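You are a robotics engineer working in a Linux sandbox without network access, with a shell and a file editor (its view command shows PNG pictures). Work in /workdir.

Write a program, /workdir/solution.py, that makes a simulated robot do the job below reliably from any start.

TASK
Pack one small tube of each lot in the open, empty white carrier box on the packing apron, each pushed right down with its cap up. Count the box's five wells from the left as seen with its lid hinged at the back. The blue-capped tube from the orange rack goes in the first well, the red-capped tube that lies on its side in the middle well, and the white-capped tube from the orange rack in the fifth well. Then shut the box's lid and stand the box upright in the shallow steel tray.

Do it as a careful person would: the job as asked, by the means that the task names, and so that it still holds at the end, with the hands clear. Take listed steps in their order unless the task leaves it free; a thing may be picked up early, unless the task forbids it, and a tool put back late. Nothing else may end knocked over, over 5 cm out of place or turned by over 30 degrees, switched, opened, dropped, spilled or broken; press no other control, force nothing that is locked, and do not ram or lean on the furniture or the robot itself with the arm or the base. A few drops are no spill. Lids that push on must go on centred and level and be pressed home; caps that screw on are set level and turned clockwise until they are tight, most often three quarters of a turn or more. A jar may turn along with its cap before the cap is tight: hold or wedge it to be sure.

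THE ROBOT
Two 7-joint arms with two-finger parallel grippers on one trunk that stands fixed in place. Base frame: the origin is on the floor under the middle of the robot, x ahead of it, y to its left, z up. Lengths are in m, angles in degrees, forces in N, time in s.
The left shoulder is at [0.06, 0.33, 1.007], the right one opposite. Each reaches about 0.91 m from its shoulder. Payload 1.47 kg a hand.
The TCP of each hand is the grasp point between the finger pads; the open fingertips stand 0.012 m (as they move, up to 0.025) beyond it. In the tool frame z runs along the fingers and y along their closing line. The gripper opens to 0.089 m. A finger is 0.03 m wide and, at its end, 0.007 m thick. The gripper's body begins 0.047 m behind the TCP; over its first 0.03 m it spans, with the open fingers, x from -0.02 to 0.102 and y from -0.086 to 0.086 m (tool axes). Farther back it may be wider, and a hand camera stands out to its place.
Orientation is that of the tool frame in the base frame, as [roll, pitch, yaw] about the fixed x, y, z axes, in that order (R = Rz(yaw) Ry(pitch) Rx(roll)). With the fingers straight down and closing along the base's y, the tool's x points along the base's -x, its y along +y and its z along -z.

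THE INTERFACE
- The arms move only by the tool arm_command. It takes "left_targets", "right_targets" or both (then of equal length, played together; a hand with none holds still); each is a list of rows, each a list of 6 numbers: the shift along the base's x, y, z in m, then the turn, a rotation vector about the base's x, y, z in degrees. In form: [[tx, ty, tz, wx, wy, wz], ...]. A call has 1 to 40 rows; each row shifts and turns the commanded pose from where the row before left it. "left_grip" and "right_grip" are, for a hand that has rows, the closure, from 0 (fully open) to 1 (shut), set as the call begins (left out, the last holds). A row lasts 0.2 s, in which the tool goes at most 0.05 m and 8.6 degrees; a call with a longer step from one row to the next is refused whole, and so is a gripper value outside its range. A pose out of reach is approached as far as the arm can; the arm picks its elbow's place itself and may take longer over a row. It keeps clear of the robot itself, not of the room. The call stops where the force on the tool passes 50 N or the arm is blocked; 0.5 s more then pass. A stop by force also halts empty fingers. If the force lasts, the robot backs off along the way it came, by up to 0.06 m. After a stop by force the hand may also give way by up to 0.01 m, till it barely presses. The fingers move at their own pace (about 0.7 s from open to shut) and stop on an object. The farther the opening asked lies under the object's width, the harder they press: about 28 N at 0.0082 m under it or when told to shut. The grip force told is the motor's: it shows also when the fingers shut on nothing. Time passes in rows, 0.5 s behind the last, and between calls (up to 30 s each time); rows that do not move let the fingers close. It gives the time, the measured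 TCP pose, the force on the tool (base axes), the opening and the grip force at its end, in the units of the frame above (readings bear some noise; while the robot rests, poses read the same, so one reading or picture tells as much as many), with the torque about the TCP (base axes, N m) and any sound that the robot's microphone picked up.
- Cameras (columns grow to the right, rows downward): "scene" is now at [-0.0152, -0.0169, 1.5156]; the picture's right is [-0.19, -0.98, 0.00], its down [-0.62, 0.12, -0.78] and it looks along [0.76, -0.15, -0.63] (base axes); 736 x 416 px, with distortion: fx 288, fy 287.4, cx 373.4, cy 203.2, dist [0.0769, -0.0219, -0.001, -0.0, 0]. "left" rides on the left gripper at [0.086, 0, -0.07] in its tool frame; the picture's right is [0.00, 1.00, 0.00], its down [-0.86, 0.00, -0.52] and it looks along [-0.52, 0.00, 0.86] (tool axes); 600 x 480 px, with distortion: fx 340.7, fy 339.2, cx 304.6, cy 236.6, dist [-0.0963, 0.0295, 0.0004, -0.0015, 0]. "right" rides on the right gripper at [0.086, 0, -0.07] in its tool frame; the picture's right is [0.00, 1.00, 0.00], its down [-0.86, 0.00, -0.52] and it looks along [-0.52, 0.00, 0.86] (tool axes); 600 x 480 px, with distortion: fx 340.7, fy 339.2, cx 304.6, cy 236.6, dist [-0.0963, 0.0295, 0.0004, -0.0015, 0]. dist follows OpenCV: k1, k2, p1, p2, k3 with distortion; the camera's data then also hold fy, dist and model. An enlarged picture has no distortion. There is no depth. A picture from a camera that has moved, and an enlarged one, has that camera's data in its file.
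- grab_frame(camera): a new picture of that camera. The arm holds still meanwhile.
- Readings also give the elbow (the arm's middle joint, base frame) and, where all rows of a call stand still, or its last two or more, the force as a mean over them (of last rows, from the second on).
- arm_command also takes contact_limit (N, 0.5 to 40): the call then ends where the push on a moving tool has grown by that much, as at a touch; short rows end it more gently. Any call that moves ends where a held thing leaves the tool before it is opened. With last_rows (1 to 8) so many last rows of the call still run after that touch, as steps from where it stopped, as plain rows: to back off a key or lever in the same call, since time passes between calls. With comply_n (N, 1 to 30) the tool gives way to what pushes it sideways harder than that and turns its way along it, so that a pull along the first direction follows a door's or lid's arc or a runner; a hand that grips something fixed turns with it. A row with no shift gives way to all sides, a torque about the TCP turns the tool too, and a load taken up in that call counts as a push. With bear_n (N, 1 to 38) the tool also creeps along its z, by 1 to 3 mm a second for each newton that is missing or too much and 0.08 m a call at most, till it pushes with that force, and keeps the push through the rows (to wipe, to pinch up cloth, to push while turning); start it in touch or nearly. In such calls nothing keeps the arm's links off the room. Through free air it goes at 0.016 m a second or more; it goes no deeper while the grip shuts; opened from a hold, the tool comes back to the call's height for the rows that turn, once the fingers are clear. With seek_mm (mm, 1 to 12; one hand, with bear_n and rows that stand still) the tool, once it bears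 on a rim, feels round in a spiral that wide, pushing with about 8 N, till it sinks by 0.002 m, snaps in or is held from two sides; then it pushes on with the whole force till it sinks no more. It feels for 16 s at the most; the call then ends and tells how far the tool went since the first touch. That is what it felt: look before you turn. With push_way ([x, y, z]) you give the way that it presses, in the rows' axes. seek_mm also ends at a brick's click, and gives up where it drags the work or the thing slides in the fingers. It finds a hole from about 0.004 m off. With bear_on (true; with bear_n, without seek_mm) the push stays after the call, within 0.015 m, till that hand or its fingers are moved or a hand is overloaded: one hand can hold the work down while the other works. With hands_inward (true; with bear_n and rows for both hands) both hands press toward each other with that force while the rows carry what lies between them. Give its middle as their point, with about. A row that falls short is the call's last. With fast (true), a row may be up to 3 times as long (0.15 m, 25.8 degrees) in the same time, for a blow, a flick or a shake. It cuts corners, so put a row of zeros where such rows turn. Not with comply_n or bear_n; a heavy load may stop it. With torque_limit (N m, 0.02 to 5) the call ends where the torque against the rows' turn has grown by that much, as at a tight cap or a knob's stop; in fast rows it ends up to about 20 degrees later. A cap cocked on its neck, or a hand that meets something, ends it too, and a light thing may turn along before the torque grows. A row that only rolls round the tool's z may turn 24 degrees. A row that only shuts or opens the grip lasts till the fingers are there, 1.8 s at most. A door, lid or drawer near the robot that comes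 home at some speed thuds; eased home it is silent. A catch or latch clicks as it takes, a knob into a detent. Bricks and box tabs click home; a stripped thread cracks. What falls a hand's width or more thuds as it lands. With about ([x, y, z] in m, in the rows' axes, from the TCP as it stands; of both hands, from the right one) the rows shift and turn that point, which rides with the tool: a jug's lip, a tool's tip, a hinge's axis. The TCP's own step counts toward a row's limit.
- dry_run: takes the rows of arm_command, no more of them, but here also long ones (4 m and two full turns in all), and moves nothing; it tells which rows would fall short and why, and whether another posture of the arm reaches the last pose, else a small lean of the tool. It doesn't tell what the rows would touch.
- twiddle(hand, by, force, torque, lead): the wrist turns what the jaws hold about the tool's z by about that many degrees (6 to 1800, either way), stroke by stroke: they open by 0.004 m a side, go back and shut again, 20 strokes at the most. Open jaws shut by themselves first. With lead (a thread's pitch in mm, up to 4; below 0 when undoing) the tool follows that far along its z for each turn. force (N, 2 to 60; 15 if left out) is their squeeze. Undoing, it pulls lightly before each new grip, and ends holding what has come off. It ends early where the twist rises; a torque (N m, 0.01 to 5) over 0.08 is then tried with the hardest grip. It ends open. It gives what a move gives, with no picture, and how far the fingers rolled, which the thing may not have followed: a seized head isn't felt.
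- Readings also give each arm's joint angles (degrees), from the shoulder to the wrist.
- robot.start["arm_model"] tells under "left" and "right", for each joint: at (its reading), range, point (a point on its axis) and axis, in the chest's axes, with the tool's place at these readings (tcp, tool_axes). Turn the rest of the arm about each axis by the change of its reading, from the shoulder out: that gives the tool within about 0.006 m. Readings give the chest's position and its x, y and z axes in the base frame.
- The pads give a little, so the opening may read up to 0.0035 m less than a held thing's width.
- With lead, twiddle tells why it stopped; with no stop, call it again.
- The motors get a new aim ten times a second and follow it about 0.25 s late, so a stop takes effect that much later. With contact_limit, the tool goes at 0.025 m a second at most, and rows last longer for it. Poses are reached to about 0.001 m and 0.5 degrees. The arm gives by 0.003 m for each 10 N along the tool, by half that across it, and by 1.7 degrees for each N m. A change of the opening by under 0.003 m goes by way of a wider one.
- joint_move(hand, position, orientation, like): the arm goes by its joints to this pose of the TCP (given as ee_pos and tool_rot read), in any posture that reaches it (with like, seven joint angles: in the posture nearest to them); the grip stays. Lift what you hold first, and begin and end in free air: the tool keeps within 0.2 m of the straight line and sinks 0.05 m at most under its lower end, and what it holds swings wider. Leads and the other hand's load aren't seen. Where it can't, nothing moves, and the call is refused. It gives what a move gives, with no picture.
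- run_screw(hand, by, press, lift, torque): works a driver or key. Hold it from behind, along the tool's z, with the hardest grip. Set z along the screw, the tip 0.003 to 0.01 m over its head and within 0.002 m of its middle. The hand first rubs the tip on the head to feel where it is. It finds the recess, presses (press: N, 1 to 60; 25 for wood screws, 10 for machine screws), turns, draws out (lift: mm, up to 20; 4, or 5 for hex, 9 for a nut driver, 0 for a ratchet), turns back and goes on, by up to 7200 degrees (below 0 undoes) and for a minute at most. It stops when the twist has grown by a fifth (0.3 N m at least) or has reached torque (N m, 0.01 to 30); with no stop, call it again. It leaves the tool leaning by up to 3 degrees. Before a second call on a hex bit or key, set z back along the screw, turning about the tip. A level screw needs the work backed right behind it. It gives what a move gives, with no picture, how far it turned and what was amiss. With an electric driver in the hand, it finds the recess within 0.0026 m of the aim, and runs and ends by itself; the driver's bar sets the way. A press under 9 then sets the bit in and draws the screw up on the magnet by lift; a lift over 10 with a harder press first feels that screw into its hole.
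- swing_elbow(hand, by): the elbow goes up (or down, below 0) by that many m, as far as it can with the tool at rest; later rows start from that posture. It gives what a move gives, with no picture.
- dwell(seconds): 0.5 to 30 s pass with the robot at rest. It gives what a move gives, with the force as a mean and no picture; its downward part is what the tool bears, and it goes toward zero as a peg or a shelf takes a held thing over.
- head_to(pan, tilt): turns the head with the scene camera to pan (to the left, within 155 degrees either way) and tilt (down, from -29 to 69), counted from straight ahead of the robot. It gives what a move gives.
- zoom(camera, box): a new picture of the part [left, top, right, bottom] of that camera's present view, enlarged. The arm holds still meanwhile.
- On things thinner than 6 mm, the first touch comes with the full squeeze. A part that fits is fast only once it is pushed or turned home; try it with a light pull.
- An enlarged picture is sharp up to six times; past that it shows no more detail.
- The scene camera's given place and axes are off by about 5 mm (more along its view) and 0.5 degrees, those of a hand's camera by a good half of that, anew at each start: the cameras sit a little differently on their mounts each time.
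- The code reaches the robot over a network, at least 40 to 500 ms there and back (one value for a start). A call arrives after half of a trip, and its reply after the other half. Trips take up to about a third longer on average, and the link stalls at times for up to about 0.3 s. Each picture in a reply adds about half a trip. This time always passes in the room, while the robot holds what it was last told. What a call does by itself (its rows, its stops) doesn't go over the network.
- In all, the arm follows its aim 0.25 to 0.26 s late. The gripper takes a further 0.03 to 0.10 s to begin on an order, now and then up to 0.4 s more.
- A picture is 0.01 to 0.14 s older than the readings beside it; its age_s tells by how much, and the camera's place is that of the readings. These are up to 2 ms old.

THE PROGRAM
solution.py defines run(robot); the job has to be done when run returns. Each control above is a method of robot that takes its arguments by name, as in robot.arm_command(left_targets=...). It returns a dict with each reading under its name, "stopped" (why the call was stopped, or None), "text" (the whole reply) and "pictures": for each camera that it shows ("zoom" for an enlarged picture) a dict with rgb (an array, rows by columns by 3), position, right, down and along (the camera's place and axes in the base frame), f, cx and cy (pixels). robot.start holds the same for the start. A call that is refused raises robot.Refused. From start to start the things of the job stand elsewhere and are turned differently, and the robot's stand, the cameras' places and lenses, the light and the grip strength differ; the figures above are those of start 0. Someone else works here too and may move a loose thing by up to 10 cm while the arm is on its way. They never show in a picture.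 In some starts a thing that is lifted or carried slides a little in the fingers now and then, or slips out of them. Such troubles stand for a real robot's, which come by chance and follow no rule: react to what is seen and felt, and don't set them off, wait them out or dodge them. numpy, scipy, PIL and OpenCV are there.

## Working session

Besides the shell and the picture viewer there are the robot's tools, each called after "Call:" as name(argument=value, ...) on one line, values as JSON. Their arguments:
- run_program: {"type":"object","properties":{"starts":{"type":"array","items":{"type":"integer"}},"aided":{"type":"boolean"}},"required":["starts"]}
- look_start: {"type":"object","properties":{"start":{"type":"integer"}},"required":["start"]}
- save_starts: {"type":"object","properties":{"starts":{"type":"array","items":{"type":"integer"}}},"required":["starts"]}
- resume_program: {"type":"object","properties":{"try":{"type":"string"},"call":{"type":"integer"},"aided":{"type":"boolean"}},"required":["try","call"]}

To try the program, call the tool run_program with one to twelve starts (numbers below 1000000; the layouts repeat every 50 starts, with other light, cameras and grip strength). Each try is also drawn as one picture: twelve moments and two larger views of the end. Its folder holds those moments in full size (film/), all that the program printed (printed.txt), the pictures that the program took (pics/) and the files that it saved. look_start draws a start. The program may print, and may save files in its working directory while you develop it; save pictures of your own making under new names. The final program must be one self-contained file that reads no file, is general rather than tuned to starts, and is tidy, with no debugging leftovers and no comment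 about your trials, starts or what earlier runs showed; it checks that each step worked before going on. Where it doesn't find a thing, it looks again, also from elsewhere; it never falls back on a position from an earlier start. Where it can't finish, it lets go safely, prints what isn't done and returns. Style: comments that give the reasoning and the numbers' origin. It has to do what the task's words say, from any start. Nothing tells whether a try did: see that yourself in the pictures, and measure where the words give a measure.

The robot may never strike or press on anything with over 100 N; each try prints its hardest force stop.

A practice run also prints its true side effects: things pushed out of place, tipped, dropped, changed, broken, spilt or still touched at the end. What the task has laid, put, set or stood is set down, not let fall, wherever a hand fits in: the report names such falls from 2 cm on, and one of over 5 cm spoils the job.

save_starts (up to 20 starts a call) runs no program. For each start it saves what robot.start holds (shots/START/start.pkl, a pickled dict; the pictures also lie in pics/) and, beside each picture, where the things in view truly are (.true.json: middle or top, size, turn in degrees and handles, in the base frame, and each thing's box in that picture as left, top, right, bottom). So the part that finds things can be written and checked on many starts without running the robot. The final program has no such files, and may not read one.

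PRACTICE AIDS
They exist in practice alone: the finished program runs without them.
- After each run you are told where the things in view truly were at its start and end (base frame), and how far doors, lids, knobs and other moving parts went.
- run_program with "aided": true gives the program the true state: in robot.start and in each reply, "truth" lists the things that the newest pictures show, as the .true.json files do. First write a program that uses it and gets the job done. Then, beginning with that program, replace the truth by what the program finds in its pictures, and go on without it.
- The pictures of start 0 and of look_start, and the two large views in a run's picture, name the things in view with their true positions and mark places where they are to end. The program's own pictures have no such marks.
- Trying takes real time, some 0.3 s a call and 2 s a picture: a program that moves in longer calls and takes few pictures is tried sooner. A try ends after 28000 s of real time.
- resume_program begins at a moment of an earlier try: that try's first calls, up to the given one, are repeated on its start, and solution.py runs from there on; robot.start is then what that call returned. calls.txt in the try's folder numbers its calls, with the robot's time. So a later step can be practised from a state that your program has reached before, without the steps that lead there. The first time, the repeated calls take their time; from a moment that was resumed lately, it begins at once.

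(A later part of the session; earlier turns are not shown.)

View /workdir/runs/002_start1/pics/000_scene.png

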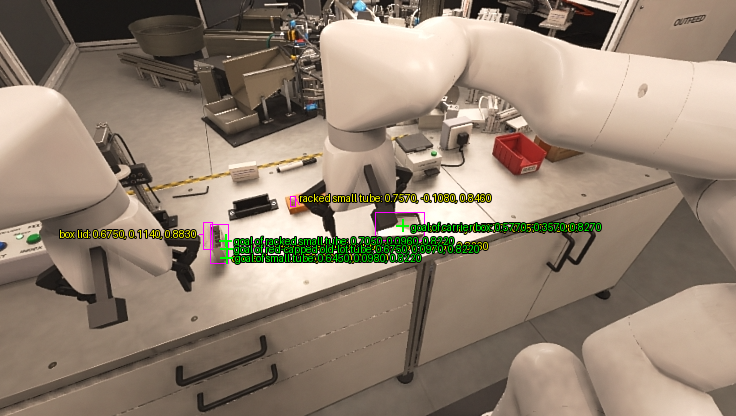

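```bash
cd /workdir; cat > summ.py <<'E'
import json,glob,sys,pickle
for s in sorted(int(x.split('/')[1]) for x in glob.glob('shots/*')):
    T={}
    for f in glob.glob(f'shots/{s}/pics/*.true.json'):
        for t in json.load(open(f))['things']: T[t['name']]=t
    d=pickle.load(open(f'shots/{s}/start.pkl','rb'))
    print('---',s,d['left_ee_pos'],d['right_ee_pos'],d['chest position'],d['head pan, tilt'], d['pictures']['left']['f'], d['pictures']['scene']['f'])
    for k in sorted(T):
        t=T[k]
        if 'well' in k and 'first' not in k: continue
        print('   ',k[:22].ljust(22),{a:b for a,b in t.items() if a not in('name','box','moves','handles','shut_open')})
E
python3 summ.py
```

```text
--- 0 [0.3921, 0.2463, 1.1402] [0.3625, -0.148, 1.1149] [-0.0, -0.0, 1.007] [-11.0, 38.9] 340.7 288.0
    box lid                {'centre': [0.699, 0.166, 0.883], 'axis': [-0.1, -1.0, 0.0], 'pivot': [0.705, 0.165, 0.871], 'now': 120.0}
    carrier box            {'centre': [0.716, 0.164, 0.845], 'size': [0.08, 0.022, 0.051], 'yaw': 84.0, 'tilt': 0, 'foot_top_z': [0.82, 0.871]}
    first well of the carr {'top': [0.713, 0.134, 0.822], 'size': [0.012, 0.012], 'yaw': 84.0}
    racked small tube      {'centre': [0.807, -0.058, 0.846], 'size': [0.013, 0.013, 0.047], 'yaw': -90.0, 'tilt': 0, 'foot_top_z': [0.823, 0.87]}
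    red-capped old-lot tub {'centre': [0.703, 0.053, 0.826], 'size': [0.013, 0.013, 0.047], 'yaw': 0.0, 'tilt': 88, 'foot_top_z': [0.817, 0.834]}
    small tube             {'centre': [0.807, -0.136, 0.846], 'size': [0.013, 0.013, 0.047], 'yaw': -90.0, 'tilt': 0, 'foot_top_z': [0.823, 0.87]}
    steel tray             {'centre': [0.719, -0.347, 0.828], 'size': [0.13, 0.09, 0.016], 'yaw': -158.0, 'tilt': 0, 'foot_top_z': [0.82, 0.836]}
--- 1 [0.3636, 0.1448, 1.0875] [0.354, -0.1669, 1.1221] [0.0, 0.0, 1.007] [-21.7, 41.7] 340.7 348.9
    box lid                {'centre': [0.675, 0.114, 0.883], 'axis': [-1.0, 0.02, 0.0], 'pivot': [0.675, 0.108, 0.871], 'now': 120.0}
    carrier box            {'centre': [0.675, 0.097, 0.845], 'size': [0.08, 0.022, 0.051], 'yaw': -1.0, 'tilt': 0, 'foot_top_z': [0.82, 0.871]}
    first well of the carr {'top': [0.645, 0.098, 0.822], 'size': [0.012, 0.012], 'yaw': -1.0}
    racked small tube      {'centre': [0.757, -0.108, 0.846], 'size': [0.013, 0.013, 0.047], 'yaw': -90.0, 'tilt': 0, 'foot_top_z': [0.823, 0.87]}
    red-capped old-lot tub {'centre': [0.653, 0.003, 0.826], 'size': [0.013, 0.013, 0.047], 'yaw': 0.0, 'tilt': 88, 'foot_top_z': [0.817, 0.834]}
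    small tube             {'centre': [0.757, -0.186, 0.846], 'size': [0.013, 0.013, 0.047], 'yaw': -90.0, 'tilt': 0, 'foot_top_z': [0.823, 0.87]}
    steel tray             {'centre': [0.577, -0.357, 0.828], 'size': [0.13, 0.09, 0.016], 'yaw': -107.0, 'tilt': 0, 'foot_top_z': [0.82, 0.836]}
--- 2 [0.3468, 0.1822, 1.1507] [0.4238, -0.1862, 1.058] [-0.0002, -0.0001, 1.0069] [-7.3, 36.3] 340.7 259.5
    box lid                {'centre': [0.686, 0.111, 0.883], 'axis': [-0.55, -0.83, 0.0], 'pivot': [0.691, 0.108, 0.871], 'now': 120.0}
    carrier box            {'centre': [0.7, 0.102, 0.845], 'size': [0.08, 0.022, 0.051], 'yaw': 56.0, 'tilt': 0, 'foot_top_z': [0.82, 0.871]}
    first well of the carr {'top': [0.683, 0.077, 0.822], 'size': [0.012, 0.012], 'yaw': 56.0}
    racked small tube      {'centre': [0.807, -0.108, 0.846], 'size': [0.013, 0.013, 0.047], 'yaw': -90.0, 'tilt': 0, 'foot_top_z': [0.823, 0.87]}
    red-capped old-lot tub {'centre': [0.703, 0.003, 0.826], 'size': [0.013, 0.013, 0.047], 'yaw': 0.0, 'tilt': 88, 'foot_top_z': [0.817, 0.834]}
    small tube             {'centre': [0.807, -0.186, 0.846], 'size': [0.013, 0.013, 0.047], 'yaw': -90.0, 'tilt': 0, 'foot_top_z': [0.823, 0.87]}
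    steel tray             {'centre': [0.632, -0.402, 0.828], 'size': [0.13, 0.09, 0.016], 'yaw': 54.0, 'tilt': 0, 'foot_top_z': [0.82, 0.836]}
--- 3 [0.3822, 0.2608, 1.1277] [0.3853, -0.5637, 1.0848] [0.0, -0.0001, 1.0071] [8.3, 36.7] 340.7 265.9
    box lid                {'centre': [0.724, 0.207, 0.883], 'axis': [-0.99, -0.12, 0.0], 'pivot': [0.725, 0.201, 0.871], 'now': 120.0}
    carrier box            {'centre': [0.726, 0.19, 0.845], 'size': [0.08, 0.022, 0.051], 'yaw': 7.0, 'tilt': 0, 'foot_top_z': [0.82, 0.871]}
    first well of the carr {'top': [0.696, 0.186, 0.822], 'size': [0.012, 0.012], 'yaw': 7.0}
    racked small tube      {'centre': [0.807, -0.058, 0.846], 'size': [0.013, 0.013, 0.047], 'yaw': -90.0, 'tilt': 0, 'foot_top_z': [0.823, 0.87]}
    red-capped old-lot tub {'centre': [0.703, 0.053, 0.826], 'size': [0.013, 0.013, 0.047], 'yaw': 0.0, 'tilt': 88, 'foot_top_z': [0.817, 0.834]}
    small tube             {'centre': [0.807, -0.136, 0.846], 'size': [0.013, 0.013, 0.047], 'yaw': -90.0, 'tilt': 0, 'foot_top_z': [0.823, 0.87]}
    steel tray             {'centre': [0.624, -0.178, 0.828], 'size': [0.13, 0.09, 0.016], 'yaw': 51.0, 'tilt': 0, 'foot_top_z': [0.82, 0.836]}
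--- 4 [0.3438, 0.1874, 1.1547] [0.355, -0.6009, 1.1338] [-0.0001, -0.0001, 1.0069] [-3.8, 46.6] 340.7 295.3
    box lid                {'centre': [0.713, 0.09, 0.883], 'axis': [-0.95, -0.3, 0.0], 'pivot': [0.715, 0.084, 0.871], 'now': 120.0}
    carrier box            {'centre': [0.718, 0.074, 0.845], 'size': [0.08, 0.022, 0.051], 'yaw': 17.0, 'tilt': 0, 'foot_top_z': [0.82, 0.871]}
    first well of the carr {'top': [0.689, 0.065, 0.822], 'size': [0.012, 0.012], 'yaw': 17.0}
    racked small tube      {'centre': [0.807, -0.108, 0.846], 'size': [0.013, 0.013, 0.047], 'yaw': -90.0, 'tilt': 0, 'foot_top_z': [0.823, 0.87]}
    red-capped old-lot tub {'centre': [0.703, 0.003, 0.826], 'size': [0.013, 0.013, 0.047], 'yaw': 0.0, 'tilt': 88, 'foot_top_z': [0.817, 0.834]}
    small tube             {'centre': [0.807, -0.186, 0.846], 'size': [0.013, 0.013, 0.047], 'yaw': -90.0, 'tilt': 0, 'foot_top_z': [0.823, 0.87]}
    steel tray             {'centre': [0.567, -0.182, 0.828], 'size': [0.13, 0.09, 0.016], 'yaw': -81.0, 'tilt': 0, 'foot_top_z': [0.82, 0.836]}
--- 5 [0.3673, 0.1354, 1.1454] [0.4093, -0.2158, 1.0527] [0.0001, 0.0001, 1.0071] [0.9, 43.8] 340.7 261.1
    box lid                {'centre': [0.673, 0.093, 0.883], 'axis': [-0.75, -0.67, 0.0], 'pivot': [0.677, 0.088, 0.871], 'now': 120.0}
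    carrier box            {'centre': [0.684, 0.08, 0.845], 'size': [0.08, 0.022, 0.051], 'yaw': 42.0, 'tilt': 0, 'foot_top_z': [0.82, 0.871]}
    first well of the carr {'top': [0.662, 0.06, 0.822], 'size': [0.012, 0.012], 'yaw': 42.0}
    racked small tube      {'centre': [0.757, -0.158, 0.846], 'size': [0.013, 0.013, 0.047], 'yaw': -90.0, 'tilt': 0, 'foot_top_z': [0.823, 0.87]}
    red-capped old-lot tub {'centre': [0.653, -0.047, 0.826], 'size': [0.013, 0.013, 0.047], 'yaw': 0.0, 'tilt': 88, 'foot_top_z': [0.817, 0.834]}
    small tube             {'centre': [0.757, -0.236, 0.846], 'size': [0.013, 0.013, 0.047], 'yaw': -90.0, 'tilt': 0, 'foot_top_z': [0.823, 0.87]}
    steel tray             {'centre': [0.559, -0.09, 0.828], 'size': [0.13, 0.09, 0.016], 'yaw': 98.0, 'tilt': 0, 'foot_top_z': [0.82, 0.836]}
    tube rack              {'centre': [0.77, -0.21, 0.831], 'size': [0.136, 0.058, 0.022], 'yaw': -90.0, 'tilt': 0, 'foot_top_z': [0.82, 0.842]}
--- 6 [0.3531, 0.1694, 1.1285] [0.3431, -0.1887, 1.1129] [0.0, 0.0, 1.0071] [-21.8, 52.2] 340.7 304.5
    box lid                {'centre': [0.634, 0.062, 0.883], 'axis': [0.98, 0.18, 0.0], 'pivot': [0.633, 0.068, 0.871], 'now': 120.0}
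    carrier box            {'centre': [0.631, 0.079, 0.845], 'size': [0.08, 0.022, 0.051], 'yaw': -170.0, 'tilt': 0, 'foot_top_z': [0.82, 0.871]}
    first well of the carr {'top': [0.661, 0.084, 0.822], 'size': [0.012, 0.012], 'yaw': -170.0}
    racked small tube      {'centre': [0.757, -0.108, 0.846], 'size': [0.013, 0.013, 0.047], 'yaw': -90.0, 'tilt': 0, 'foot_top_z': [0.823, 0.87]}
    red-capped old-lot tub {'centre': [0.653, 0.003, 0.826], 'size': [0.013, 0.013, 0.047], 'yaw': 0.0, 'tilt': 88, 'foot_top_z': [0.817, 0.834]}
    small tube             {'centre': [0.757, -0.186, 0.846], 'size': [0.013, 0.013, 0.047], 'yaw': -90.0, 'tilt': 0, 'foot_top_z': [0.823, 0.87]}
    steel tray             {'centre': [0.589, -0.33, 0.828], 'size': [0.13, 0.09, 0.016], 'yaw': 162.0, 'tilt': 0, 'foot_top_z': [0.82, 0.836]}
--- 7 [0.3527, 0.1701, 1.0996] [0.3596, -0.1553, 1.0906] [-0.0, 0.0001, 1.0069] [-4.9, 31.6] 340.7 291.3
    box lid                {'centre': [0.724, 0.134, 0.883], 'axis': [-0.95, -0.31, 0.0], 'pivot': [0.726, 0.128, 0.871], 'now': 120.0}
    carrier box            {'centre': [0.729, 0.118, 0.845], 'size': [0.08, 0.022, 0.051], 'yaw': 18.0, 'tilt': 0, 'foot_top_z': [0.82, 0.871]}
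    first well of the carr {'top': [0.7, 0.109, 0.822], 'size': [0.012, 0.012], 'yaw': 18.0}
    racked small tube      {'centre': [0.807, -0.058, 0.846], 'size': [0.013, 0.013, 0.047], 'yaw': -90.0, 'tilt': 0, 'foot_top_z': [0.823, 0.87]}
    red-capped old-lot tub {'centre': [0.703, 0.053, 0.826], 'size': [0.013, 0.013, 0.047], 'yaw': 0.0, 'tilt': 88, 'foot_top_z': [0.817, 0.834]}
    small tube             {'centre': [0.807, -0.136, 0.846], 'size': [0.013, 0.013, 0.047], 'yaw': -90.0, 'tilt': 0, 'foot_top_z': [0.823, 0.87]}
    steel tray             {'centre': [0.732, -0.267, 0.828], 'size': [0.13, 0.09, 0.016], 'yaw': 159.0, 'tilt': 0, 'foot_top_z': [0.82, 0.836]}
--- 8 [0.377, 0.1058, 1.0764] [0.3343, -0.6217, 1.0801] [-0.0001, -0.0, 1.0071] [-22.0, 35.5] 340.7 260.6
    box lid                {'centre': [0.664, 0.025, 0.883], 'axis': [0.99, -0.17, 0.0], 'pivot': [0.665, 0.031, 0.871], 'now': 120.0}
    carrier box            {'centre': [0.667, 0.042, 0.845], 'size': [0.08, 0.022, 0.051], 'yaw': 170.0, 'tilt': 0, 'foot_top_z': [0.82, 0.871]}
    first well of the carr {'top': [0.697, 0.037, 0.822], 'size': [0.012, 0.012], 'yaw': 170.0}
    racked small tube      {'centre': [0.757, -0.158, 0.846], 'size': [0.013, 0.013, 0.047], 'yaw': -90.0, 'tilt': 0, 'foot_top_z': [0.823, 0.87]}
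    red-capped old-lot tub {'centre': [0.653, -0.047, 0.826], 'size': [0.013, 0.013, 0.047], 'yaw': 0.0, 'tilt': 88, 'foot_top_z': [0.817, 0.834]}
    small tube             {'centre': [0.757, -0.236, 0.846], 'size': [0.013, 0.013, 0.047], 'yaw': -90.0, 'tilt': 0, 'foot_top_z': [0.823, 0.87]}
    steel tray             {'centre': [0.538, -0.33, 0.828], 'size': [0.13, 0.09, 0.016], 'yaw': 30.0, 'tilt': 0, 'foot_top_z': [0.82, 0.836]}
--- 9 [0.416, 0.2032, 1.075] [0.4477, -0.6706, 1.0558] [0.0002, 0.0001, 1.007] [-8.8, 43.6] 340.7 309.0
    box lid                {'centre': [0.685, 0.121, 0.883], 'axis': [-0.44, 0.9, 0.0], 'pivot': [0.68, 0.119, 0.871], 'now': 120.0}
    carrier box            {'centre': [0.67, 0.114, 0.845], 'size': [0.08, 0.022, 0.051], 'yaw': -64.0, 'tilt': 0, 'foot_top_z': [0.82, 0.871]}
    first well of the carr {'top': [0.657, 0.141, 0.822], 'size': [0.012, 0.012], 'yaw': -64.0}
    label printer          {'centre': [0.801, -0.535, 0.857], 'size': [0.1, 0.168, 0.075], 'yaw': -90.0, 'tilt': 0, 'foot_top_z': [0.82, 0.895]}
    label printer cord     {'centre': [0.795, -0.673, 0.831], 'corners': [[0.843, -0.724, 0.83], [0.785, -0.585, 0.832], [0.785, -0.585, 0.832], [0.834, -0.727, 0.828]], 'top_z': 0.843}
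    label printer plug     {'centre': [0.852, -0.728, 0.872], 'size': [0.036, 0.04, 0.043], 'yaw': -90.0, 'tilt': 89, 'foot_top_z': [0.852, 0.893]}
    print button           {'centre': [0.763, -0.565, 0.9], 'axis': [0.0, 0.0, -1.0], 'now': -0.0}
    printer lid            {'centre': [0.841, -0.535, 0.902], 'axis': [0.0, 1.0, 0.0], 'pivot': [0.885, -0.535, 0.896], 'now': -0.0}
    racked small tube      {'centre': [0.757, -0.108, 0.846], 'size': [0.013, 0.013, 0.047], 'yaw': -90.0, 'tilt': 0, 'foot_top_z': [0.823, 0.87]}
    red-capped old-lot tub {'centre': [0.653, 0.003, 0.826], 'size': [0.013, 0.013, 0.047], 'yaw': 0.0, 'tilt': 88, 'foot_top_z': [0.817, 0.834]}
    reject bin             {'centre': [0.715, -0.86, 0.855], 'size': [0.1, 0.14, 0.07], 'yaw': -94.0, 'tilt': 0, 'foot_top_z': [0.82, 0.89]}
    shipping carton left f {'centre': [0.712, -0.969, 0.904], 'axis': [-1.0, -0.03, 0.0], 'pivot': [0.712, -0.972, 0.88], 'now': 7.0}
    small tube             {'centre': [0.757, -0.186, 0.846], 'size': [0.013, 0.013, 0.047], 'yaw': -90.0, 'tilt': 0, 'foot_top_z': [0.823, 0.87]}
    steel tray             {'centre': [0.547, -0.297, 0.828], 'size': [0.13, 0.09, 0.016], 'yaw': 93.0, 'tilt': 0, 'foot_top_z': [0.82, 0.836]}
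--- 10 [0.4291, 0.1732, 1.0621] [0.4123, -0.21, 1.057] [0.0001, 0.0, 1.0068] [7.6, 43.8] 340.7 246.8
    box lid                {'centre': [0.641, 0.116, 0.883], 'axis': [-0.68, 0.74, 0.0], 'pivot': [0.636, 0.112, 0.871], 'now': 120.0}
    carrier box            {'centre': [0.628, 0.105, 0.845], 'size': [0.08, 0.022, 0.051], 'yaw': -47.0, 'tilt': 0, 'foot_top_z': [0.82, 0.871]}
    first well of the carr {'top': [0.608, 0.127, 0.822], 'size': [0.012, 0.012], 'yaw': -47.0}
    racked small tube      {'centre': [0.757, -0.108, 0.846], 'size': [0.013, 0.013, 0.047], 'yaw': -90.0, 'tilt': 0, 'foot_top_z': [0.823, 0.87]}
    red-capped old-lot tub {'centre': [0.653, 0.003, 0.826], 'size': [0.013, 0.013, 0.047], 'yaw': 0.0, 'tilt': 88, 'foot_top_z': [0.817, 0.834]}
    small tube             {'centre': [0.757, -0.186, 0.846], 'size': [0.013, 0.013, 0.047], 'yaw': -90.0, 'tilt': 0, 'foot_top_z': [0.823, 0.87]}
    steel tray             {'centre': [0.614, -0.362, 0.828], 'size': [0.13, 0.09, 0.016], 'yaw': -130.0, 'tilt': 0, 'foot_top_z': [0.82, 0.836]}
    top drawer             {'centre': [0.592, 0.14, 0.655], 'axis': [-1.0, 0.0, 0.0], 'now': 0.0}
    tube rack              {'centre': [0.77, -0.16, 0.831], 'size': [0.136, 0.058, 0.022], 'yaw': -90.0, 'tilt': 0, 'foot_top_z': [0.82, 0.842]}
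--- 11 [0.3762, 0.1087, 1.1348] [0.3462, -0.61, 1.1134] [0.0001, -0.0001, 1.0068] [13.0, 49.2] 340.7 266.0
    box lid                {'centre': [0.639, 0.058, 0.883], 'axis': [-0.74, -0.68, 0.0], 'pivot': [0.644, 0.054, 0.871], 'now': 120.0}
    carrier box            {'centre': [0.651, 0.046, 0.845], 'size': [0.08, 0.022, 0.051], 'yaw': 43.0, 'tilt': 0, 'foot_top_z': [0.82, 0.871]}
    first well of the carr {'top': [0.629, 0.026, 0.822], 'size': [0.012, 0.012], 'yaw': 43.0}
    racked small tube      {'centre': [0.757, -0.158, 0.846], 'size': [0.013, 0.013, 0.047], 'yaw': -90.0, 'tilt': 0, 'foot_top_z': [0.823, 0.87]}
    red-capped old-lot tub {'centre': [0.653, -0.047, 0.826], 'size': [0.013, 0.013, 0.047], 'yaw': 0.0, 'tilt': 88, 'foot_top_z': [0.817, 0.834]}
    small tube             {'centre': [0.757, -0.236, 0.846], 'size': [0.013, 0.013, 0.047], 'yaw': -90.0, 'tilt': 0, 'foot_top_z': [0.823, 0.87]}
    steel tray             {'centre': [0.502, -0.067, 0.828], 'size': [0.13, 0.09, 0.016], 'yaw': 89.0, 'tilt': 0, 'foot_top_z': [0.82, 0.836]}
--- 12 [0.3628, 0.1477, 1.149] [0.4645, -0.6507, 1.1384] [-0.0001, 0.0001, 1.0069] [16.3, 52.5] 340.7 261.9
    box lid                {'centre': [0.659, 0.114, 0.883], 'axis': [0.55, -0.84, 0.0], 'pivot': [0.664, 0.117, 0.871], 'now': 120.0}
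    carrier box            {'centre': [0.673, 0.123, 0.845], 'size': [0.08, 0.022, 0.051], 'yaw': 123.0, 'tilt': 0, 'foot_top_z': [0.82, 0.871]}
    first well of the carr {'top': [0.689, 0.098, 0.822], 'size': [0.012, 0.012], 'yaw': 123.0}
    print button           {'centre': [0.763, -0.565, 0.9], 'axis': [0.0, 0.0, -1.0], 'now': -0.0}
    racked small tube      {'centre': [0.757, -0.108, 0.846], 'size': [0.013, 0.013, 0.047], 'yaw': -90.0, 'tilt': 0, 'foot_top_z': [0.823, 0.87]}
    red-capped old-lot tub {'centre': [0.653, 0.003, 0.826], 'size': [0.013, 0.013, 0.047], 'yaw': 0.0, 'tilt': 88, 'foot_top_z': [0.817, 0.834]}
    reject bin             {'centre': [0.715, -0.86, 0.855], 'size': [0.1, 0.14, 0.07], 'yaw': -94.0, 'tilt': 0, 'foot_top_z': [0.82, 0.89]}
    small tube             {'centre': [0.757, -0.186, 0.846], 'size': [0.013, 0.013, 0.047], 'yaw': -90.0, 'tilt': 0, 'foot_top_z': [0.823, 0.87]}
    steel tray             {'centre': [0.528, 0.027, 0.828], 'size': [0.13, 0.09, 0.016], 'yaw': 162.0, 'tilt': 0, 'foot_top_z': [0.82, 0.836]}
--- 13 [0.4143, 0.2066, 1.0595] [0.4548, -0.6624, 1.0779] [-0.0, 0.0001, 1.0069] [-3.6, 51.7] 340.7 345.5
    box lid                {'centre': [0.673, 0.11, 0.883], 'axis': [0.88, -0.47, 0.0], 'pivot': [0.676, 0.115, 0.871], 'now': 120.0}
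    carrier box            {'centre': [0.681, 0.125, 0.845], 'size': [0.08, 0.022, 0.051], 'yaw': 152.0, 'tilt': 0, 'foot_top_z': [0.82, 0.871]}
    first well of the carr {'top': [0.708, 0.111, 0.822], 'size': [0.012, 0.012], 'yaw': 152.0}
    label printer cord     {'centre': [0.795, -0.623, 0.831], 'corners': [[0.843, -0.674, 0.83], [0.785, -0.535, 0.832], [0.785, -0.535, 0.832], [0.834, -0.677, 0.828]], 'top_z': 0.843}
    label printer plug     {'centre': [0.852, -0.678, 0.872], 'size': [0.036, 0.04, 0.043], 'yaw': -90.0, 'tilt': 89, 'foot_top_z': [0.852, 0.893]}
    print button           {'centre': [0.763, -0.515, 0.9], 'axis': [0.0, 0.0, -1.0], 'now': -0.0}
    racked small tube      {'centre': [0.757, -0.058, 0.846], 'size': [0.013, 0.013, 0.047], 'yaw': -90.0, 'tilt': 0, 'foot_top_z': [0.823, 0.87]}
    red-capped old-lot tub {'centre': [0.653, 0.053, 0.826], 'size': [0.013, 0.013, 0.047], 'yaw': 0.0, 'tilt': 88, 'foot_top_z': [0.817, 0.834]}
    reject bin             {'centre': [0.715, -0.81, 0.855], 'size': [0.1, 0.14, 0.07], 'yaw': -94.0, 'tilt': 0, 'foot_top_z': [0.82, 0.89]}
    shipping carton front  {'centre': [0.664, -0.997, 0.909], 'axis': [0.03, -1.0, 0.0], 'pivot': [0.667, -0.997, 0.885], 'now': 6.0}
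    shipping carton left f {'centre': [0.712, -0.919, 0.904], 'axis': [-1.0, -0.03, 0.0], 'pivot': [0.712, -0.922, 0.88], 'now': 7.0}
    small tube             {'centre': [0.757, -0.136, 0.846], 'size': [0.013, 0.013, 0.047], 'yaw': -90.0, 'tilt': 0, 'foot_top_z': [0.823, 0.87]}
    steel tray             {'centre': [0.572, -0.349, 0.828], 'size': [0.13, 0.09, 0.016], 'yaw': -176.0, 'tilt': 0, 'foot_top_z': [0.82, 0.836]}
    top drawer             {'centre': [0.592, 0.19, 0.655], 'axis': [-1.0, 0.0, 0.0], 'now': 0.0}
--- 14 [0.4163, 0.2024, 1.0629] [0.4136, -0.2073, 1.0651] [0.0001, 0.0, 1.007] [6.2, 36.6] 340.7 326.7
    box lid                {'centre': [0.658, 0.082, 0.883], 'axis': [0.65, 0.76, 0.0], 'pivot': [0.653, 0.086, 0.871], 'now': 120.0}
    carrier box            {'centre': [0.645, 0.093, 0.845], 'size': [0.08, 0.022, 0.051], 'yaw': -130.0, 'tilt': 0, 'foot_top_z': [0.82, 0.871]}
    check button           {'centre': [0.796, 0.348, 0.895], 'axis': [0.0, 0.0, -1.0], 'now': -0.0}
    first well of the carr {'top': [0.664, 0.116, 0.822], 'size': [0.012, 0.012], 'yaw': -130.0}
    racked small tube      {'centre': [0.757, -0.158, 0.846], 'size': [0.013, 0.013, 0.047], 'yaw': -90.0, 'tilt': 0, 'foot_top_z': [0.823, 0.87]}
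    red-capped old-lot tub {'centre': [0.653, -0.047, 0.826], 'size': [0.013, 0.013, 0.047], 'yaw': 0.0, 'tilt': 88, 'foot_top_z': [0.817, 0.834]}
    small tube             {'centre': [0.757, -0.236, 0.846], 'size': [0.013, 0.013, 0.047], 'yaw': -90.0, 'tilt': 0, 'foot_top_z': [0.823, 0.87]}
    steel tray             {'centre': [0.687, -0.429, 0.828], 'size': [0.13, 0.09, 0.016], 'yaw': -80.0, 'tilt': 0, 'foot_top_z': [0.82, 0.836]}
    tube rack              {'centre': [0.77, -0.21, 0.831], 'size': [0.136, 0.058, 0.022], 'yaw': -90.0, 'tilt': 0, 'foot_top_z': [0.82, 0.842]}
--- 15 [0.3526, 0.1706, 1.1373] [0.3492, -0.6071, 1.0766] [-0.0002, 0.0001, 1.0069] [-21.3, 39.9] 340.7 318.0
    box lid                {'centre': [0.663, 0.1, 0.883], 'axis': [-0.54, 0.84, 0.0], 'pivot': [0.658, 0.097, 0.871], 'now': 120.0}
    carrier box            {'centre': [0.649, 0.091, 0.845], 'size': [0.08, 0.022, 0.051], 'yaw': -57.0, 'tilt': 0, 'foot_top_z': [0.82, 0.871]}
    first well of the carr {'top': [0.633, 0.116, 0.822], 'size': [0.012, 0.012], 'yaw': -57.0}
    racked small tube      {'centre': [0.757, -0.158, 0.846], 'size': [0.013, 0.013, 0.047], 'yaw': -90.0, 'tilt': 0, 'foot_top_z': [0.823, 0.87]}
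    red-capped old-lot tub {'centre': [0.653, -0.047, 0.826], 'size': [0.013, 0.013, 0.047], 'yaw': 0.0, 'tilt': 88, 'foot_top_z': [0.817, 0.834]}
    small tube             {'centre': [0.757, -0.236, 0.846], 'size': [0.013, 0.013, 0.047], 'yaw': -90.0, 'tilt': 0, 'foot_top_z': [0.823, 0.87]}
    steel tray             {'centre': [0.522, -0.303, 0.828], 'size': [0.13, 0.09, 0.016], 'yaw': 102.0, 'tilt': 0, 'foot_top_z': [0.82, 0.836]}
--- 16 [0.4207, 0.1928, 1.0604] [0.3634, -0.5914, 1.119] [-0.0, -0.0, 1.0069] [-9.7, 35.8] 340.7 296.3
    box lid                {'centre': [0.623, 0.133, 0.883], 'axis': [0.15, 0.99, 0.0], 'pivot': [0.617, 0.134, 0.871], 'now': 120.0}
    carrier box            {'centre': [0.606, 0.136, 0.845], 'size': [0.08, 0.022, 0.051], 'yaw': -99.0, 'tilt': 0, 'foot_top_z': [0.82, 0.871]}
    first well of the carr {'top': [0.611, 0.166, 0.822], 'size': [0.012, 0.012], 'yaw': -99.0}
    print button           {'centre': [0.713, -0.565, 0.9], 'axis': [0.0, 0.0, -1.0], 'now': -0.0}
    racked small tube      {'centre': [0.707, -0.108, 0.846], 'size': [0.013, 0.013, 0.047], 'yaw': -90.0, 'tilt': 0, 'foot_top_z': [0.823, 0.87]}
    red-capped old-lot tub {'centre': [0.603, 0.003, 0.826], 'size': [0.013, 0.013, 0.047], 'yaw': 0.0, 'tilt': 88, 'foot_top_z': [0.817, 0.834]}
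    small tube             {'centre': [0.707, -0.186, 0.846], 'size': [0.013, 0.013, 0.047], 'yaw': -90.0, 'tilt': 0, 'foot_top_z': [0.823, 0.87]}
    steel tray             {'centre': [0.545, -0.398, 0.828], 'size': [0.13, 0.09, 0.016], 'yaw': 125.0, 'tilt': 0, 'foot_top_z': [0.82, 0.836]}
    top drawer             {'centre': [0.542, 0.14, 0.655], 'axis': [-1.0, 0.0, 0.0], 'now': 0.0}
--- 17 [0.3958, 0.2399, 1.0753] [0.3668, -0.1374, 1.0944] [0.0, -0.0001, 1.0071] [1.7, 49.4] 340.7 315.8
    box lid                {'centre': [0.654, 0.136, 0.883], 'axis': [-0.87, -0.5, 0.0], 'pivot': [0.657, 0.131, 0.871], 'now': 120.0}
    carrier box            {'centre': [0.662, 0.121, 0.845], 'size': [0.08, 0.022, 0.051], 'yaw': 30.0, 'tilt': 0, 'foot_top_z': [0.82, 0.871]}
    first well of the carr {'top': [0.636, 0.106, 0.822], 'size': [0.012, 0.012], 'yaw': 30.0}
    racked small tube      {'centre': [0.757, -0.058, 0.846], 'size': [0.013, 0.013, 0.047], 'yaw': -90.0, 'tilt': 0, 'foot_top_z': [0.823, 0.87]}
    red-capped old-lot tub {'centre': [0.653, 0.053, 0.826], 'size': [0.013, 0.013, 0.047], 'yaw': 0.0, 'tilt': 88, 'foot_top_z': [0.817, 0.834]}
    small tube             {'centre': [0.757, -0.136, 0.846], 'size': [0.013, 0.013, 0.047], 'yaw': -90.0, 'tilt': 0, 'foot_top_z': [0.823, 0.87]}
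    steel tray             {'centre': [0.59, -0.084, 0.828], 'size': [0.13, 0.09, 0.016], 'yaw': -27.0, 'tilt': 0, 'foot_top_z': [0.82, 0.836]}
--- 18 [0.3425, 0.1898, 1.151] [0.3584, -0.5971, 1.13] [0.0001, -0.0002, 1.007] [-0.5, 37.3] 340.7 326.1
    box lid                {'centre': [0.643, 0.099, 0.883], 'axis': [-0.31, 0.95, 0.0], 'pivot': [0.637, 0.097, 0.871], 'now': 120.0}
    carrier box            {'centre': [0.627, 0.094, 0.845], 'size': [0.08, 0.022, 0.051], 'yaw': -72.0, 'tilt': 0, 'foot_top_z': [0.82, 0.871]}
    first well of the carr {'top': [0.618, 0.122, 0.822], 'size': [0.012, 0.012], 'yaw': -72.0}
    racked small tube      {'centre': [0.757, -0.108, 0.846], 'size': [0.013, 0.013, 0.047], 'yaw': -90.0, 'tilt': 0, 'foot_top_z': [0.823, 0.87]}
    red-capped old-lot tub {'centre': [0.653, 0.003, 0.826], 'size': [0.013, 0.013, 0.047], 'yaw': 0.0, 'tilt': 88, 'foot_top_z': [0.817, 0.834]}
    small tube             {'centre': [0.757, -0.186, 0.846], 'size': [0.013, 0.013, 0.047], 'yaw': -90.0, 'tilt': 0, 'foot_top_z': [0.823, 0.87]}
    steel tray             {'centre': [0.631, -0.226, 0.828], 'size': [0.13, 0.09, 0.016], 'yaw': -61.0, 'tilt': 0, 'foot_top_z': [0.82, 0.836]}
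--- 19 [0.3711, 0.1251, 1.0907] [0.3485, -0.6077, 1.0966] [-0.0003, 0.0, 1.0069] [-7.6, 50.4] 340.7 342.6
    box lid                {'centre': [0.625, 0.092, 0.883], 'axis': [0.42, 0.91, 0.0], 'pivot': [0.62, 0.094, 0.871], 'now': 120.0}
    carrier box            {'centre': [0.61, 0.099, 0.845], 'size': [0.08, 0.022, 0.051], 'yaw': -115.0, 'tilt': 0, 'foot_top_z': [0.82, 0.871]}
    first well of the carr {'top': [0.623, 0.126, 0.822], 'size': [0.012, 0.012], 'yaw': -115.0}
    print button           {'centre': [0.713, -0.615, 0.9], 'axis': [0.0, 0.0, -1.0], 'now': -0.0}
    racked small tube      {'centre': [0.707, -0.158, 0.846], 'size': [0.013, 0.013, 0.047], 'yaw': -90.0, 'tilt': 0, 'foot_top_z': [0.823, 0.87]}
    red-capped old-lot tub {'centre': [0.603, -0.047, 0.826], 'size': [0.013, 0.013, 0.047], 'yaw': 0.0, 'tilt': 88, 'foot_top_z': [0.817, 0.834]}
    small tube             {'centre': [0.707, -0.236, 0.846], 'size': [0.013, 0.013, 0.047], 'yaw': -90.0, 'tilt': 0, 'foot_top_z': [0.823, 0.87]}
    steel tray             {'centre': [0.499, -0.358, 0.828], 'size': [0.13, 0.09, 0.016], 'yaw': 27.0, 'tilt': 0, 'foot_top_z': [0.82, 0.836]}
```

```bash
cd /workdir; mkdir -p dev; cat > dev/base.py <<'E'
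import numpy as np, cv2, pickle
from scipy.spatial.transform import Rotation as Rot

def rot_of(rpy): return Rot.from_euler('xyz', rpy, degrees=True)
def down(yaw=0.0, lean=0.0):
    """fingers down; yaw 0: camera on the robot's side. lean>0: fingers point away from camera"""
    return Rot.from_euler('z', yaw, degrees=True) * Rot.from_euler('y', 180 - lean, degrees=True)

class Bot:
    def __init__(s, robot):
        s.r = robot; s.last = robot.start; s.truth = {}
        s.note(robot.start)
    def note(s, rep):
        if 'left_ee_pos' in rep: s.last = rep
        for t in rep.get('truth') or []: s.truth[t['name']] = t
        return rep
    def pose(s, h):
        return np.array(s.last[h + '_ee_pos'], float), rot_of(s.last[h + '_tool_rot'])
    def go(s, h, p=None, R=None, step=0.04, turn=8.0, grip=None, **kw):
        p0, R0 = s.pose(h)
        d = np.zeros(3) if p is None else np.asarray(p, float) - p0
        w = np.zeros(3) if R is None else (R * R0.inv()).as_rotvec(degrees=True)
        n = max(1, int(np.ceil(max(np.linalg.norm(d) / step, np.linalg.norm(w) / turn))))
        row = [float(x) for x in np.r_[d, w] / n]
        while n > 0:
            k = min(n, 40); n -= k
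            a = {h + '_targets': [row] * k}
            if grip is not None: a[h + '_grip'] = grip
            rep = s.note(s.r.arm_command(**a, **kw))
            if rep['stopped']:
                print('STOP', rep['stopped']); break
        return rep
    def grab(s, c):
        return s.note(s.r.grab_frame(camera=c))['pictures'][c]
    def zoom(s, c, box):
        return s.note(s.r.zoom(camera=c, box=box))['pictures']['zoom']
E
cat > dev/ex1.py <<'E'
def run(robot):
    b = Bot(robot)
    print(robot.start['truth'])
    T = b.truth
    box = np.array(T['carrier box']['centre'])
    rep = b.go('left', [box[0]-0.02, box[1], 0.98], down(0))
    print(rep['text']); print(rep.keys(), rep['pictures'].keys())
    b.grab('left')
    b.go('left', [box[0]+0.0, box[1], 0.93], down(0))
    b.grab('left')
    z=b.zoom('left', [200,180,400,340]); print({k:v for k,v in z.items() if k!='rgb'}, z['rgb'].shape)
    b.go('left', [box[0]+0.04, box[1], 0.95], down(0,-25))
    b.grab('left')
    b.go('left', [box[0], box[1], 0.93], down(90))
    b.grab('left')
    b.go('left', [box[0], box[1], 0.93], down(150))
    b.grab('left')
    b.zoom('left', [200,180,400,340])
    b.go('left', [box[0], box[1], 1.0], down(0))
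    b.go('left', [0.45, 0.4, 1.05], down(0))
    b.go('right', [0.70, 0.053, 0.90], down(0))
    b.grab('right')
    b.zoom('right', [200,180,400,340])
    b.go('right', [0.79, -0.1, 0.92], down(0))
    b.grab('right')
    b.go('right', [0.72, -0.347, 0.95], down(0))
    b.grab('right')
    b.go('right', [0.45, -0.55, 1.05], down(0))
    b.grab('scene')
    b.zoom('scene',[230,150,480,290])
E
cat dev/base.py dev/ex1.py > solution.py
```

```text
(no output)
```

Call:
run_program(starts=[0], aided=true)

```text
start 0: the program ran to its end; ended at 34 s after 24 calls; force stops 0; side effects: none; picture: runs/003_start0/film.png
truly, at the start (base frame, m): small tube middle [0.807, -0.136, 0.846], turned -90.0 degrees; first well of the carrier box in dial pocket 4 top [0.713, 0.134, 0.822], turned 84.0 degrees; racked small tube middle [0.807, -0.058, 0.846], turned -90.0 degrees; last well of the carrier box in dial pocket 4 top [0.719, 0.194, 0.822], turned 84.0 degrees; red-capped old-lot tube middle [0.703, 0.053, 0.826], turned 0.0 degrees; middle well of the carrier box in dial pocket 4 top [0.716, 0.164, 0.822], turned 84.0 degrees; box lid middle [0.699, 0.166, 0.883], turned to 120.0 degrees (shut 0.0, open 115.0); carrier box middle [0.716, 0.164, 0.845], turned 84.0 degrees; steel tray middle [0.719, -0.347, 0.828], turned -158.0 degrees
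truly, at the end (base frame, m): small tube middle [0.807, -0.136, 0.846], turned -90.0 degrees; first well of the carrier box in dial pocket 4 top [0.713, 0.134, 0.822], turned 84.0 degrees; racked small tube middle [0.807, -0.058, 0.846], turned -90.0 degrees; last well of the carrier box in dial pocket 4 top [0.719, 0.194, 0.822], turned 84.0 degrees; red-capped old-lot tube middle [0.703, 0.053, 0.826], turned 0.0 degrees; middle well of the carrier box in dial pocket 4 top [0.716, 0.164, 0.822], turned 84.0 degrees; box lid middle [0.699, 0.166, 0.883], turned to 120.0 degrees (shut 0.0, open 115.0); carrier box middle [0.716, 0.164, 0.845], turned 84.0 degrees; steel tray middle [0.719, -0.347, 0.828], turned -158.0 degrees; print button middle [0.813, -0.515, 0.9], slid to -0.0 (shut 0.0, open 0.004); check button middle [0.846, 0.448, 0.895], slid to -0.0 (shut 0.0, open 0.004); index button middle [0.846, 0.513, 0.895], slid to -0.0 (shut 0.0, open 0.004)
truly, parts that move: box lid turns from 0 (shut) to 115 (open) degrees: 120 at the start, 120 to 120 on the way, 120 at the end; box lid turns from 0 (shut) to 115 (open) degrees: 120 at the start, 120 to 120 on the way, 120 at the end; top drawer slides from 0 (shut) to 340 (open) mm: 0 at the start, 0 to 0 on the way, 0 at the end; check button slides from 0 (shut) to 4 (open) mm: -0 at the start, -0 to -0 on the way, -0 at the end; box lid turns from 0 (shut) to 115 (open) degrees: -0 at the start, -0 to -0 on the way, -0 at the end; feeder switch turns from 0 (shut) to 90 (open) degrees: 0 at the start, 0 to 0 on the way, 0 at the end; gauge needle turns from 0 (shut) to 270 (open) degrees: 162 at the start, 162 to 162 on the way, 162 at the end; check scale tare button slides from 0 (shut) to 2 (open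) mm: -0 at the start, -0 to -0 on the way, -0 at the end
3, 0.013, 0.047], 'yaw': -90.0, 'tilt': 0, 'foot_top_z': [0.823, 0.87]}, {'name': 'last well of the carrier box in dial pocket 4', 'top': [0.719, 0.194, 0.822], 'size': [0.012, 0.012], 'yaw': 84.0}, {'name': 'red-capped old-lot tube', 'centre': [0.703, 0.053, 0.826], 'size': [0.013, 0.013, 0.047], 'yaw': 0.0, 'tilt': 88, 'foot_top_z': [0.817, 0.834]}, {'name': 'middle well of the carrier box in dial pocket 4', 'top': [0.716, 0.164, 0.822], 'size': [0.012, 0.012], 'yaw': 84.0}, {'name': 'box lid', 'centre': [0.699, 0.166, 0.883], 'handles': [[0.694, 0.166, 0.89]], 'moves': 'turns', 'axis': [-0.1, -1.0, 0.0], 'pivot': [0.705, 0.165, 0.871], 'now': 120.0, 'shut_open': [0.0, 115.0]}, {'name': 'carrier box', 'centre': [0.716, 0.164, 0.845], 'size': [0.08, 0.022, 0.051], 'yaw': 84.0, 'tilt': 0, 'foot_top_z': [0.82, 0.871]}, {'name': 'steel tray', 'centre': [0.719, -0.347, 0.828], 'size': [0.13, 0.09, 0.016], 'yaw': -158.0, 'tilt': 0, 'foot_top_z': [0.82, 0.836]}]
time_s: 2.7
left_ee_pos: [0.6953, 0.1642, 0.9792]
left_tool_rot: [180.0, 0.0, -180.0]
left_contact_force: [1.3, -0.1, -0.7]
left_torque: [0.02, 0.02, 0.0]
left_opening: 0.0888
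left_grip_force: 0.0
left_joint angles: [166.6, -53.8, -118.0, 54.6, -45.4, 91.9, -147.3]
left_elbow: [0.3148, 0.3444, 1.1597]
right_ee_pos: [0.3626, -0.148, 1.1149]
right_tool_rot: [180.0, 0.0, -180.0]
right_contact_force: [0.8, -0.4, 0.2]
right_torque: [0.02, 0.03, 0.02]
right_opening: 0.0889
right_grip_force: 0.0
right_joint angles: [57.5, -25.3, -19.8, 115.3, -8.3, 88.7, -140.4]
right_elbow: [0.0323, -0.4088, 1.291]
left joints allow a turn about the tool's z of: [30.0, -330.0]
chest position: [0.0001, -0.0001, 1.007]
chest axes: [[1.0, -0.0002, -0.0001], [0.0002, 1.0, 0.0], [0.0001, 0.0, 1.0]]
head pan, tilt: [-11.0, 38.9]
dict_keys(['stopped', 'text', 'time_s', 'left_ee_pos', 'left_tool_rot', 'left_contact_force', 'left_torque', 'left_opening', 'left_grip_force', 'left_joint angles', 'left_elbow', 'right_ee_pos', 'right_tool_rot', 'right_contact_force', 'right_torque', 'right_opening', 'right_grip_force', 'right_joint angles', 'right_elbow', "left joints allow a turn about the tool's z of", 'chest position', 'chest axes', 'head pan, tilt', 'truth', 'pictures']) dict_keys([])
{'position': array([0.631 , 0.164 , 1.0017]), 'right': array([-6.e-04,  1.e+00, -4.e-04]), 'down': array([8.558e-01, 8.000e-04, 5.172e-01]), 'along': array([ 0.5172,  0.    , -0.8558]), 'f': 999.9, 'cx': 313.4, 'cy': 168.6, 'age_s': 0.062} (479, 600, 3)
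```

```bash
cd /workdir; ls runs/003_start0 runs/003_start0/pics; cat runs/003_start0/calls.txt; cat > dev/mont.py <<'E'
import sys,cv2,numpy as np
out=sys.argv[1]; cols=int(sys.argv[2]); fs=sys.argv[3:]
ims=[cv2.imread(f) for f in fs]
H=max(i.shape[0] for i in ims); W=max(i.shape[1] for i in ims)
rows=(len(ims)+cols-1)//cols
M=np.zeros((rows*H,cols*W,3),np.uint8)
for k,(i,f) in enumerate(zip(ims,fs)):
    r,c=divmod(k,cols); M[r*H:r*H+i.shape[0],c*W:c*W+i.shape[1]]=i
    cv2.putText(M,'/'.join(f.split('/')[-3:]).replace('/pics',''),(c*W+3,r*H+14),0,0.45,(0,255,0),1)
s=min(1,1900/M.shape[1])
if s<1: M=cv2.resize(M,None,fx=s,fy=s,interpolation=cv2.INTER_AREA)
cv2.imwrite(out,M)
E
python3 dev/mont.py /tmp/m.png 3 $(ls runs/003_start0/pics/*.png | grep -v 000_ | head -6);python3 dev/mont.py /tmp/m2.png 3 $(ls runs/003_start0/pics/*.png | grep -v 000_ | tail -n +7)
```

```text
runs/003_start0:
calls.txt
film
film.png
pics
printed.txt
solution.py

runs/003_start0/pics:
000_left.json
000_left.png
000_right.json
000_right.png
000_scene.json
000_scene.png
002_left.json
002_left.png
004_left.json
004_left.png
005_zoom.json
005_zoom.png
008_left.json
008_left.png
010_left.json
010_left.png
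013_left.json
013_left.png
014_zoom.json
014_zoom.png
020_right.json
020_right.png
021_zoom.json
021_zoom.png
023_right.json
023_right.png
025_right.json
025_right.png
028_scene.json
028_scene.png
029_zoom.json
029_zoom.png
1 2.7 s arm_command
2 2.9 s grab_frame
3 4.1 s arm_command
4 4.3 s grab_frame
5 4.7 s zoom
6 6.8 s arm_command
7 7.0 s grab_frame
8 11.0 s arm_command
9 11.2 s grab_frame
10 13.7 s arm_command
11 13.9 s grab_frame
12 14.2 s zoom
13 19.0 s arm_command
14 21.5 s arm_command
15 24.6 s arm_command
16 24.8 s grab_frame
17 25.1 s zoom
18 26.1 s arm_command
19 26.3 s grab_frame
20 29.3 s arm_command
21 29.5 s grab_frame
22 32.9 s arm_command
23 33.1 s grab_frame
24 33.5 s zoom
```

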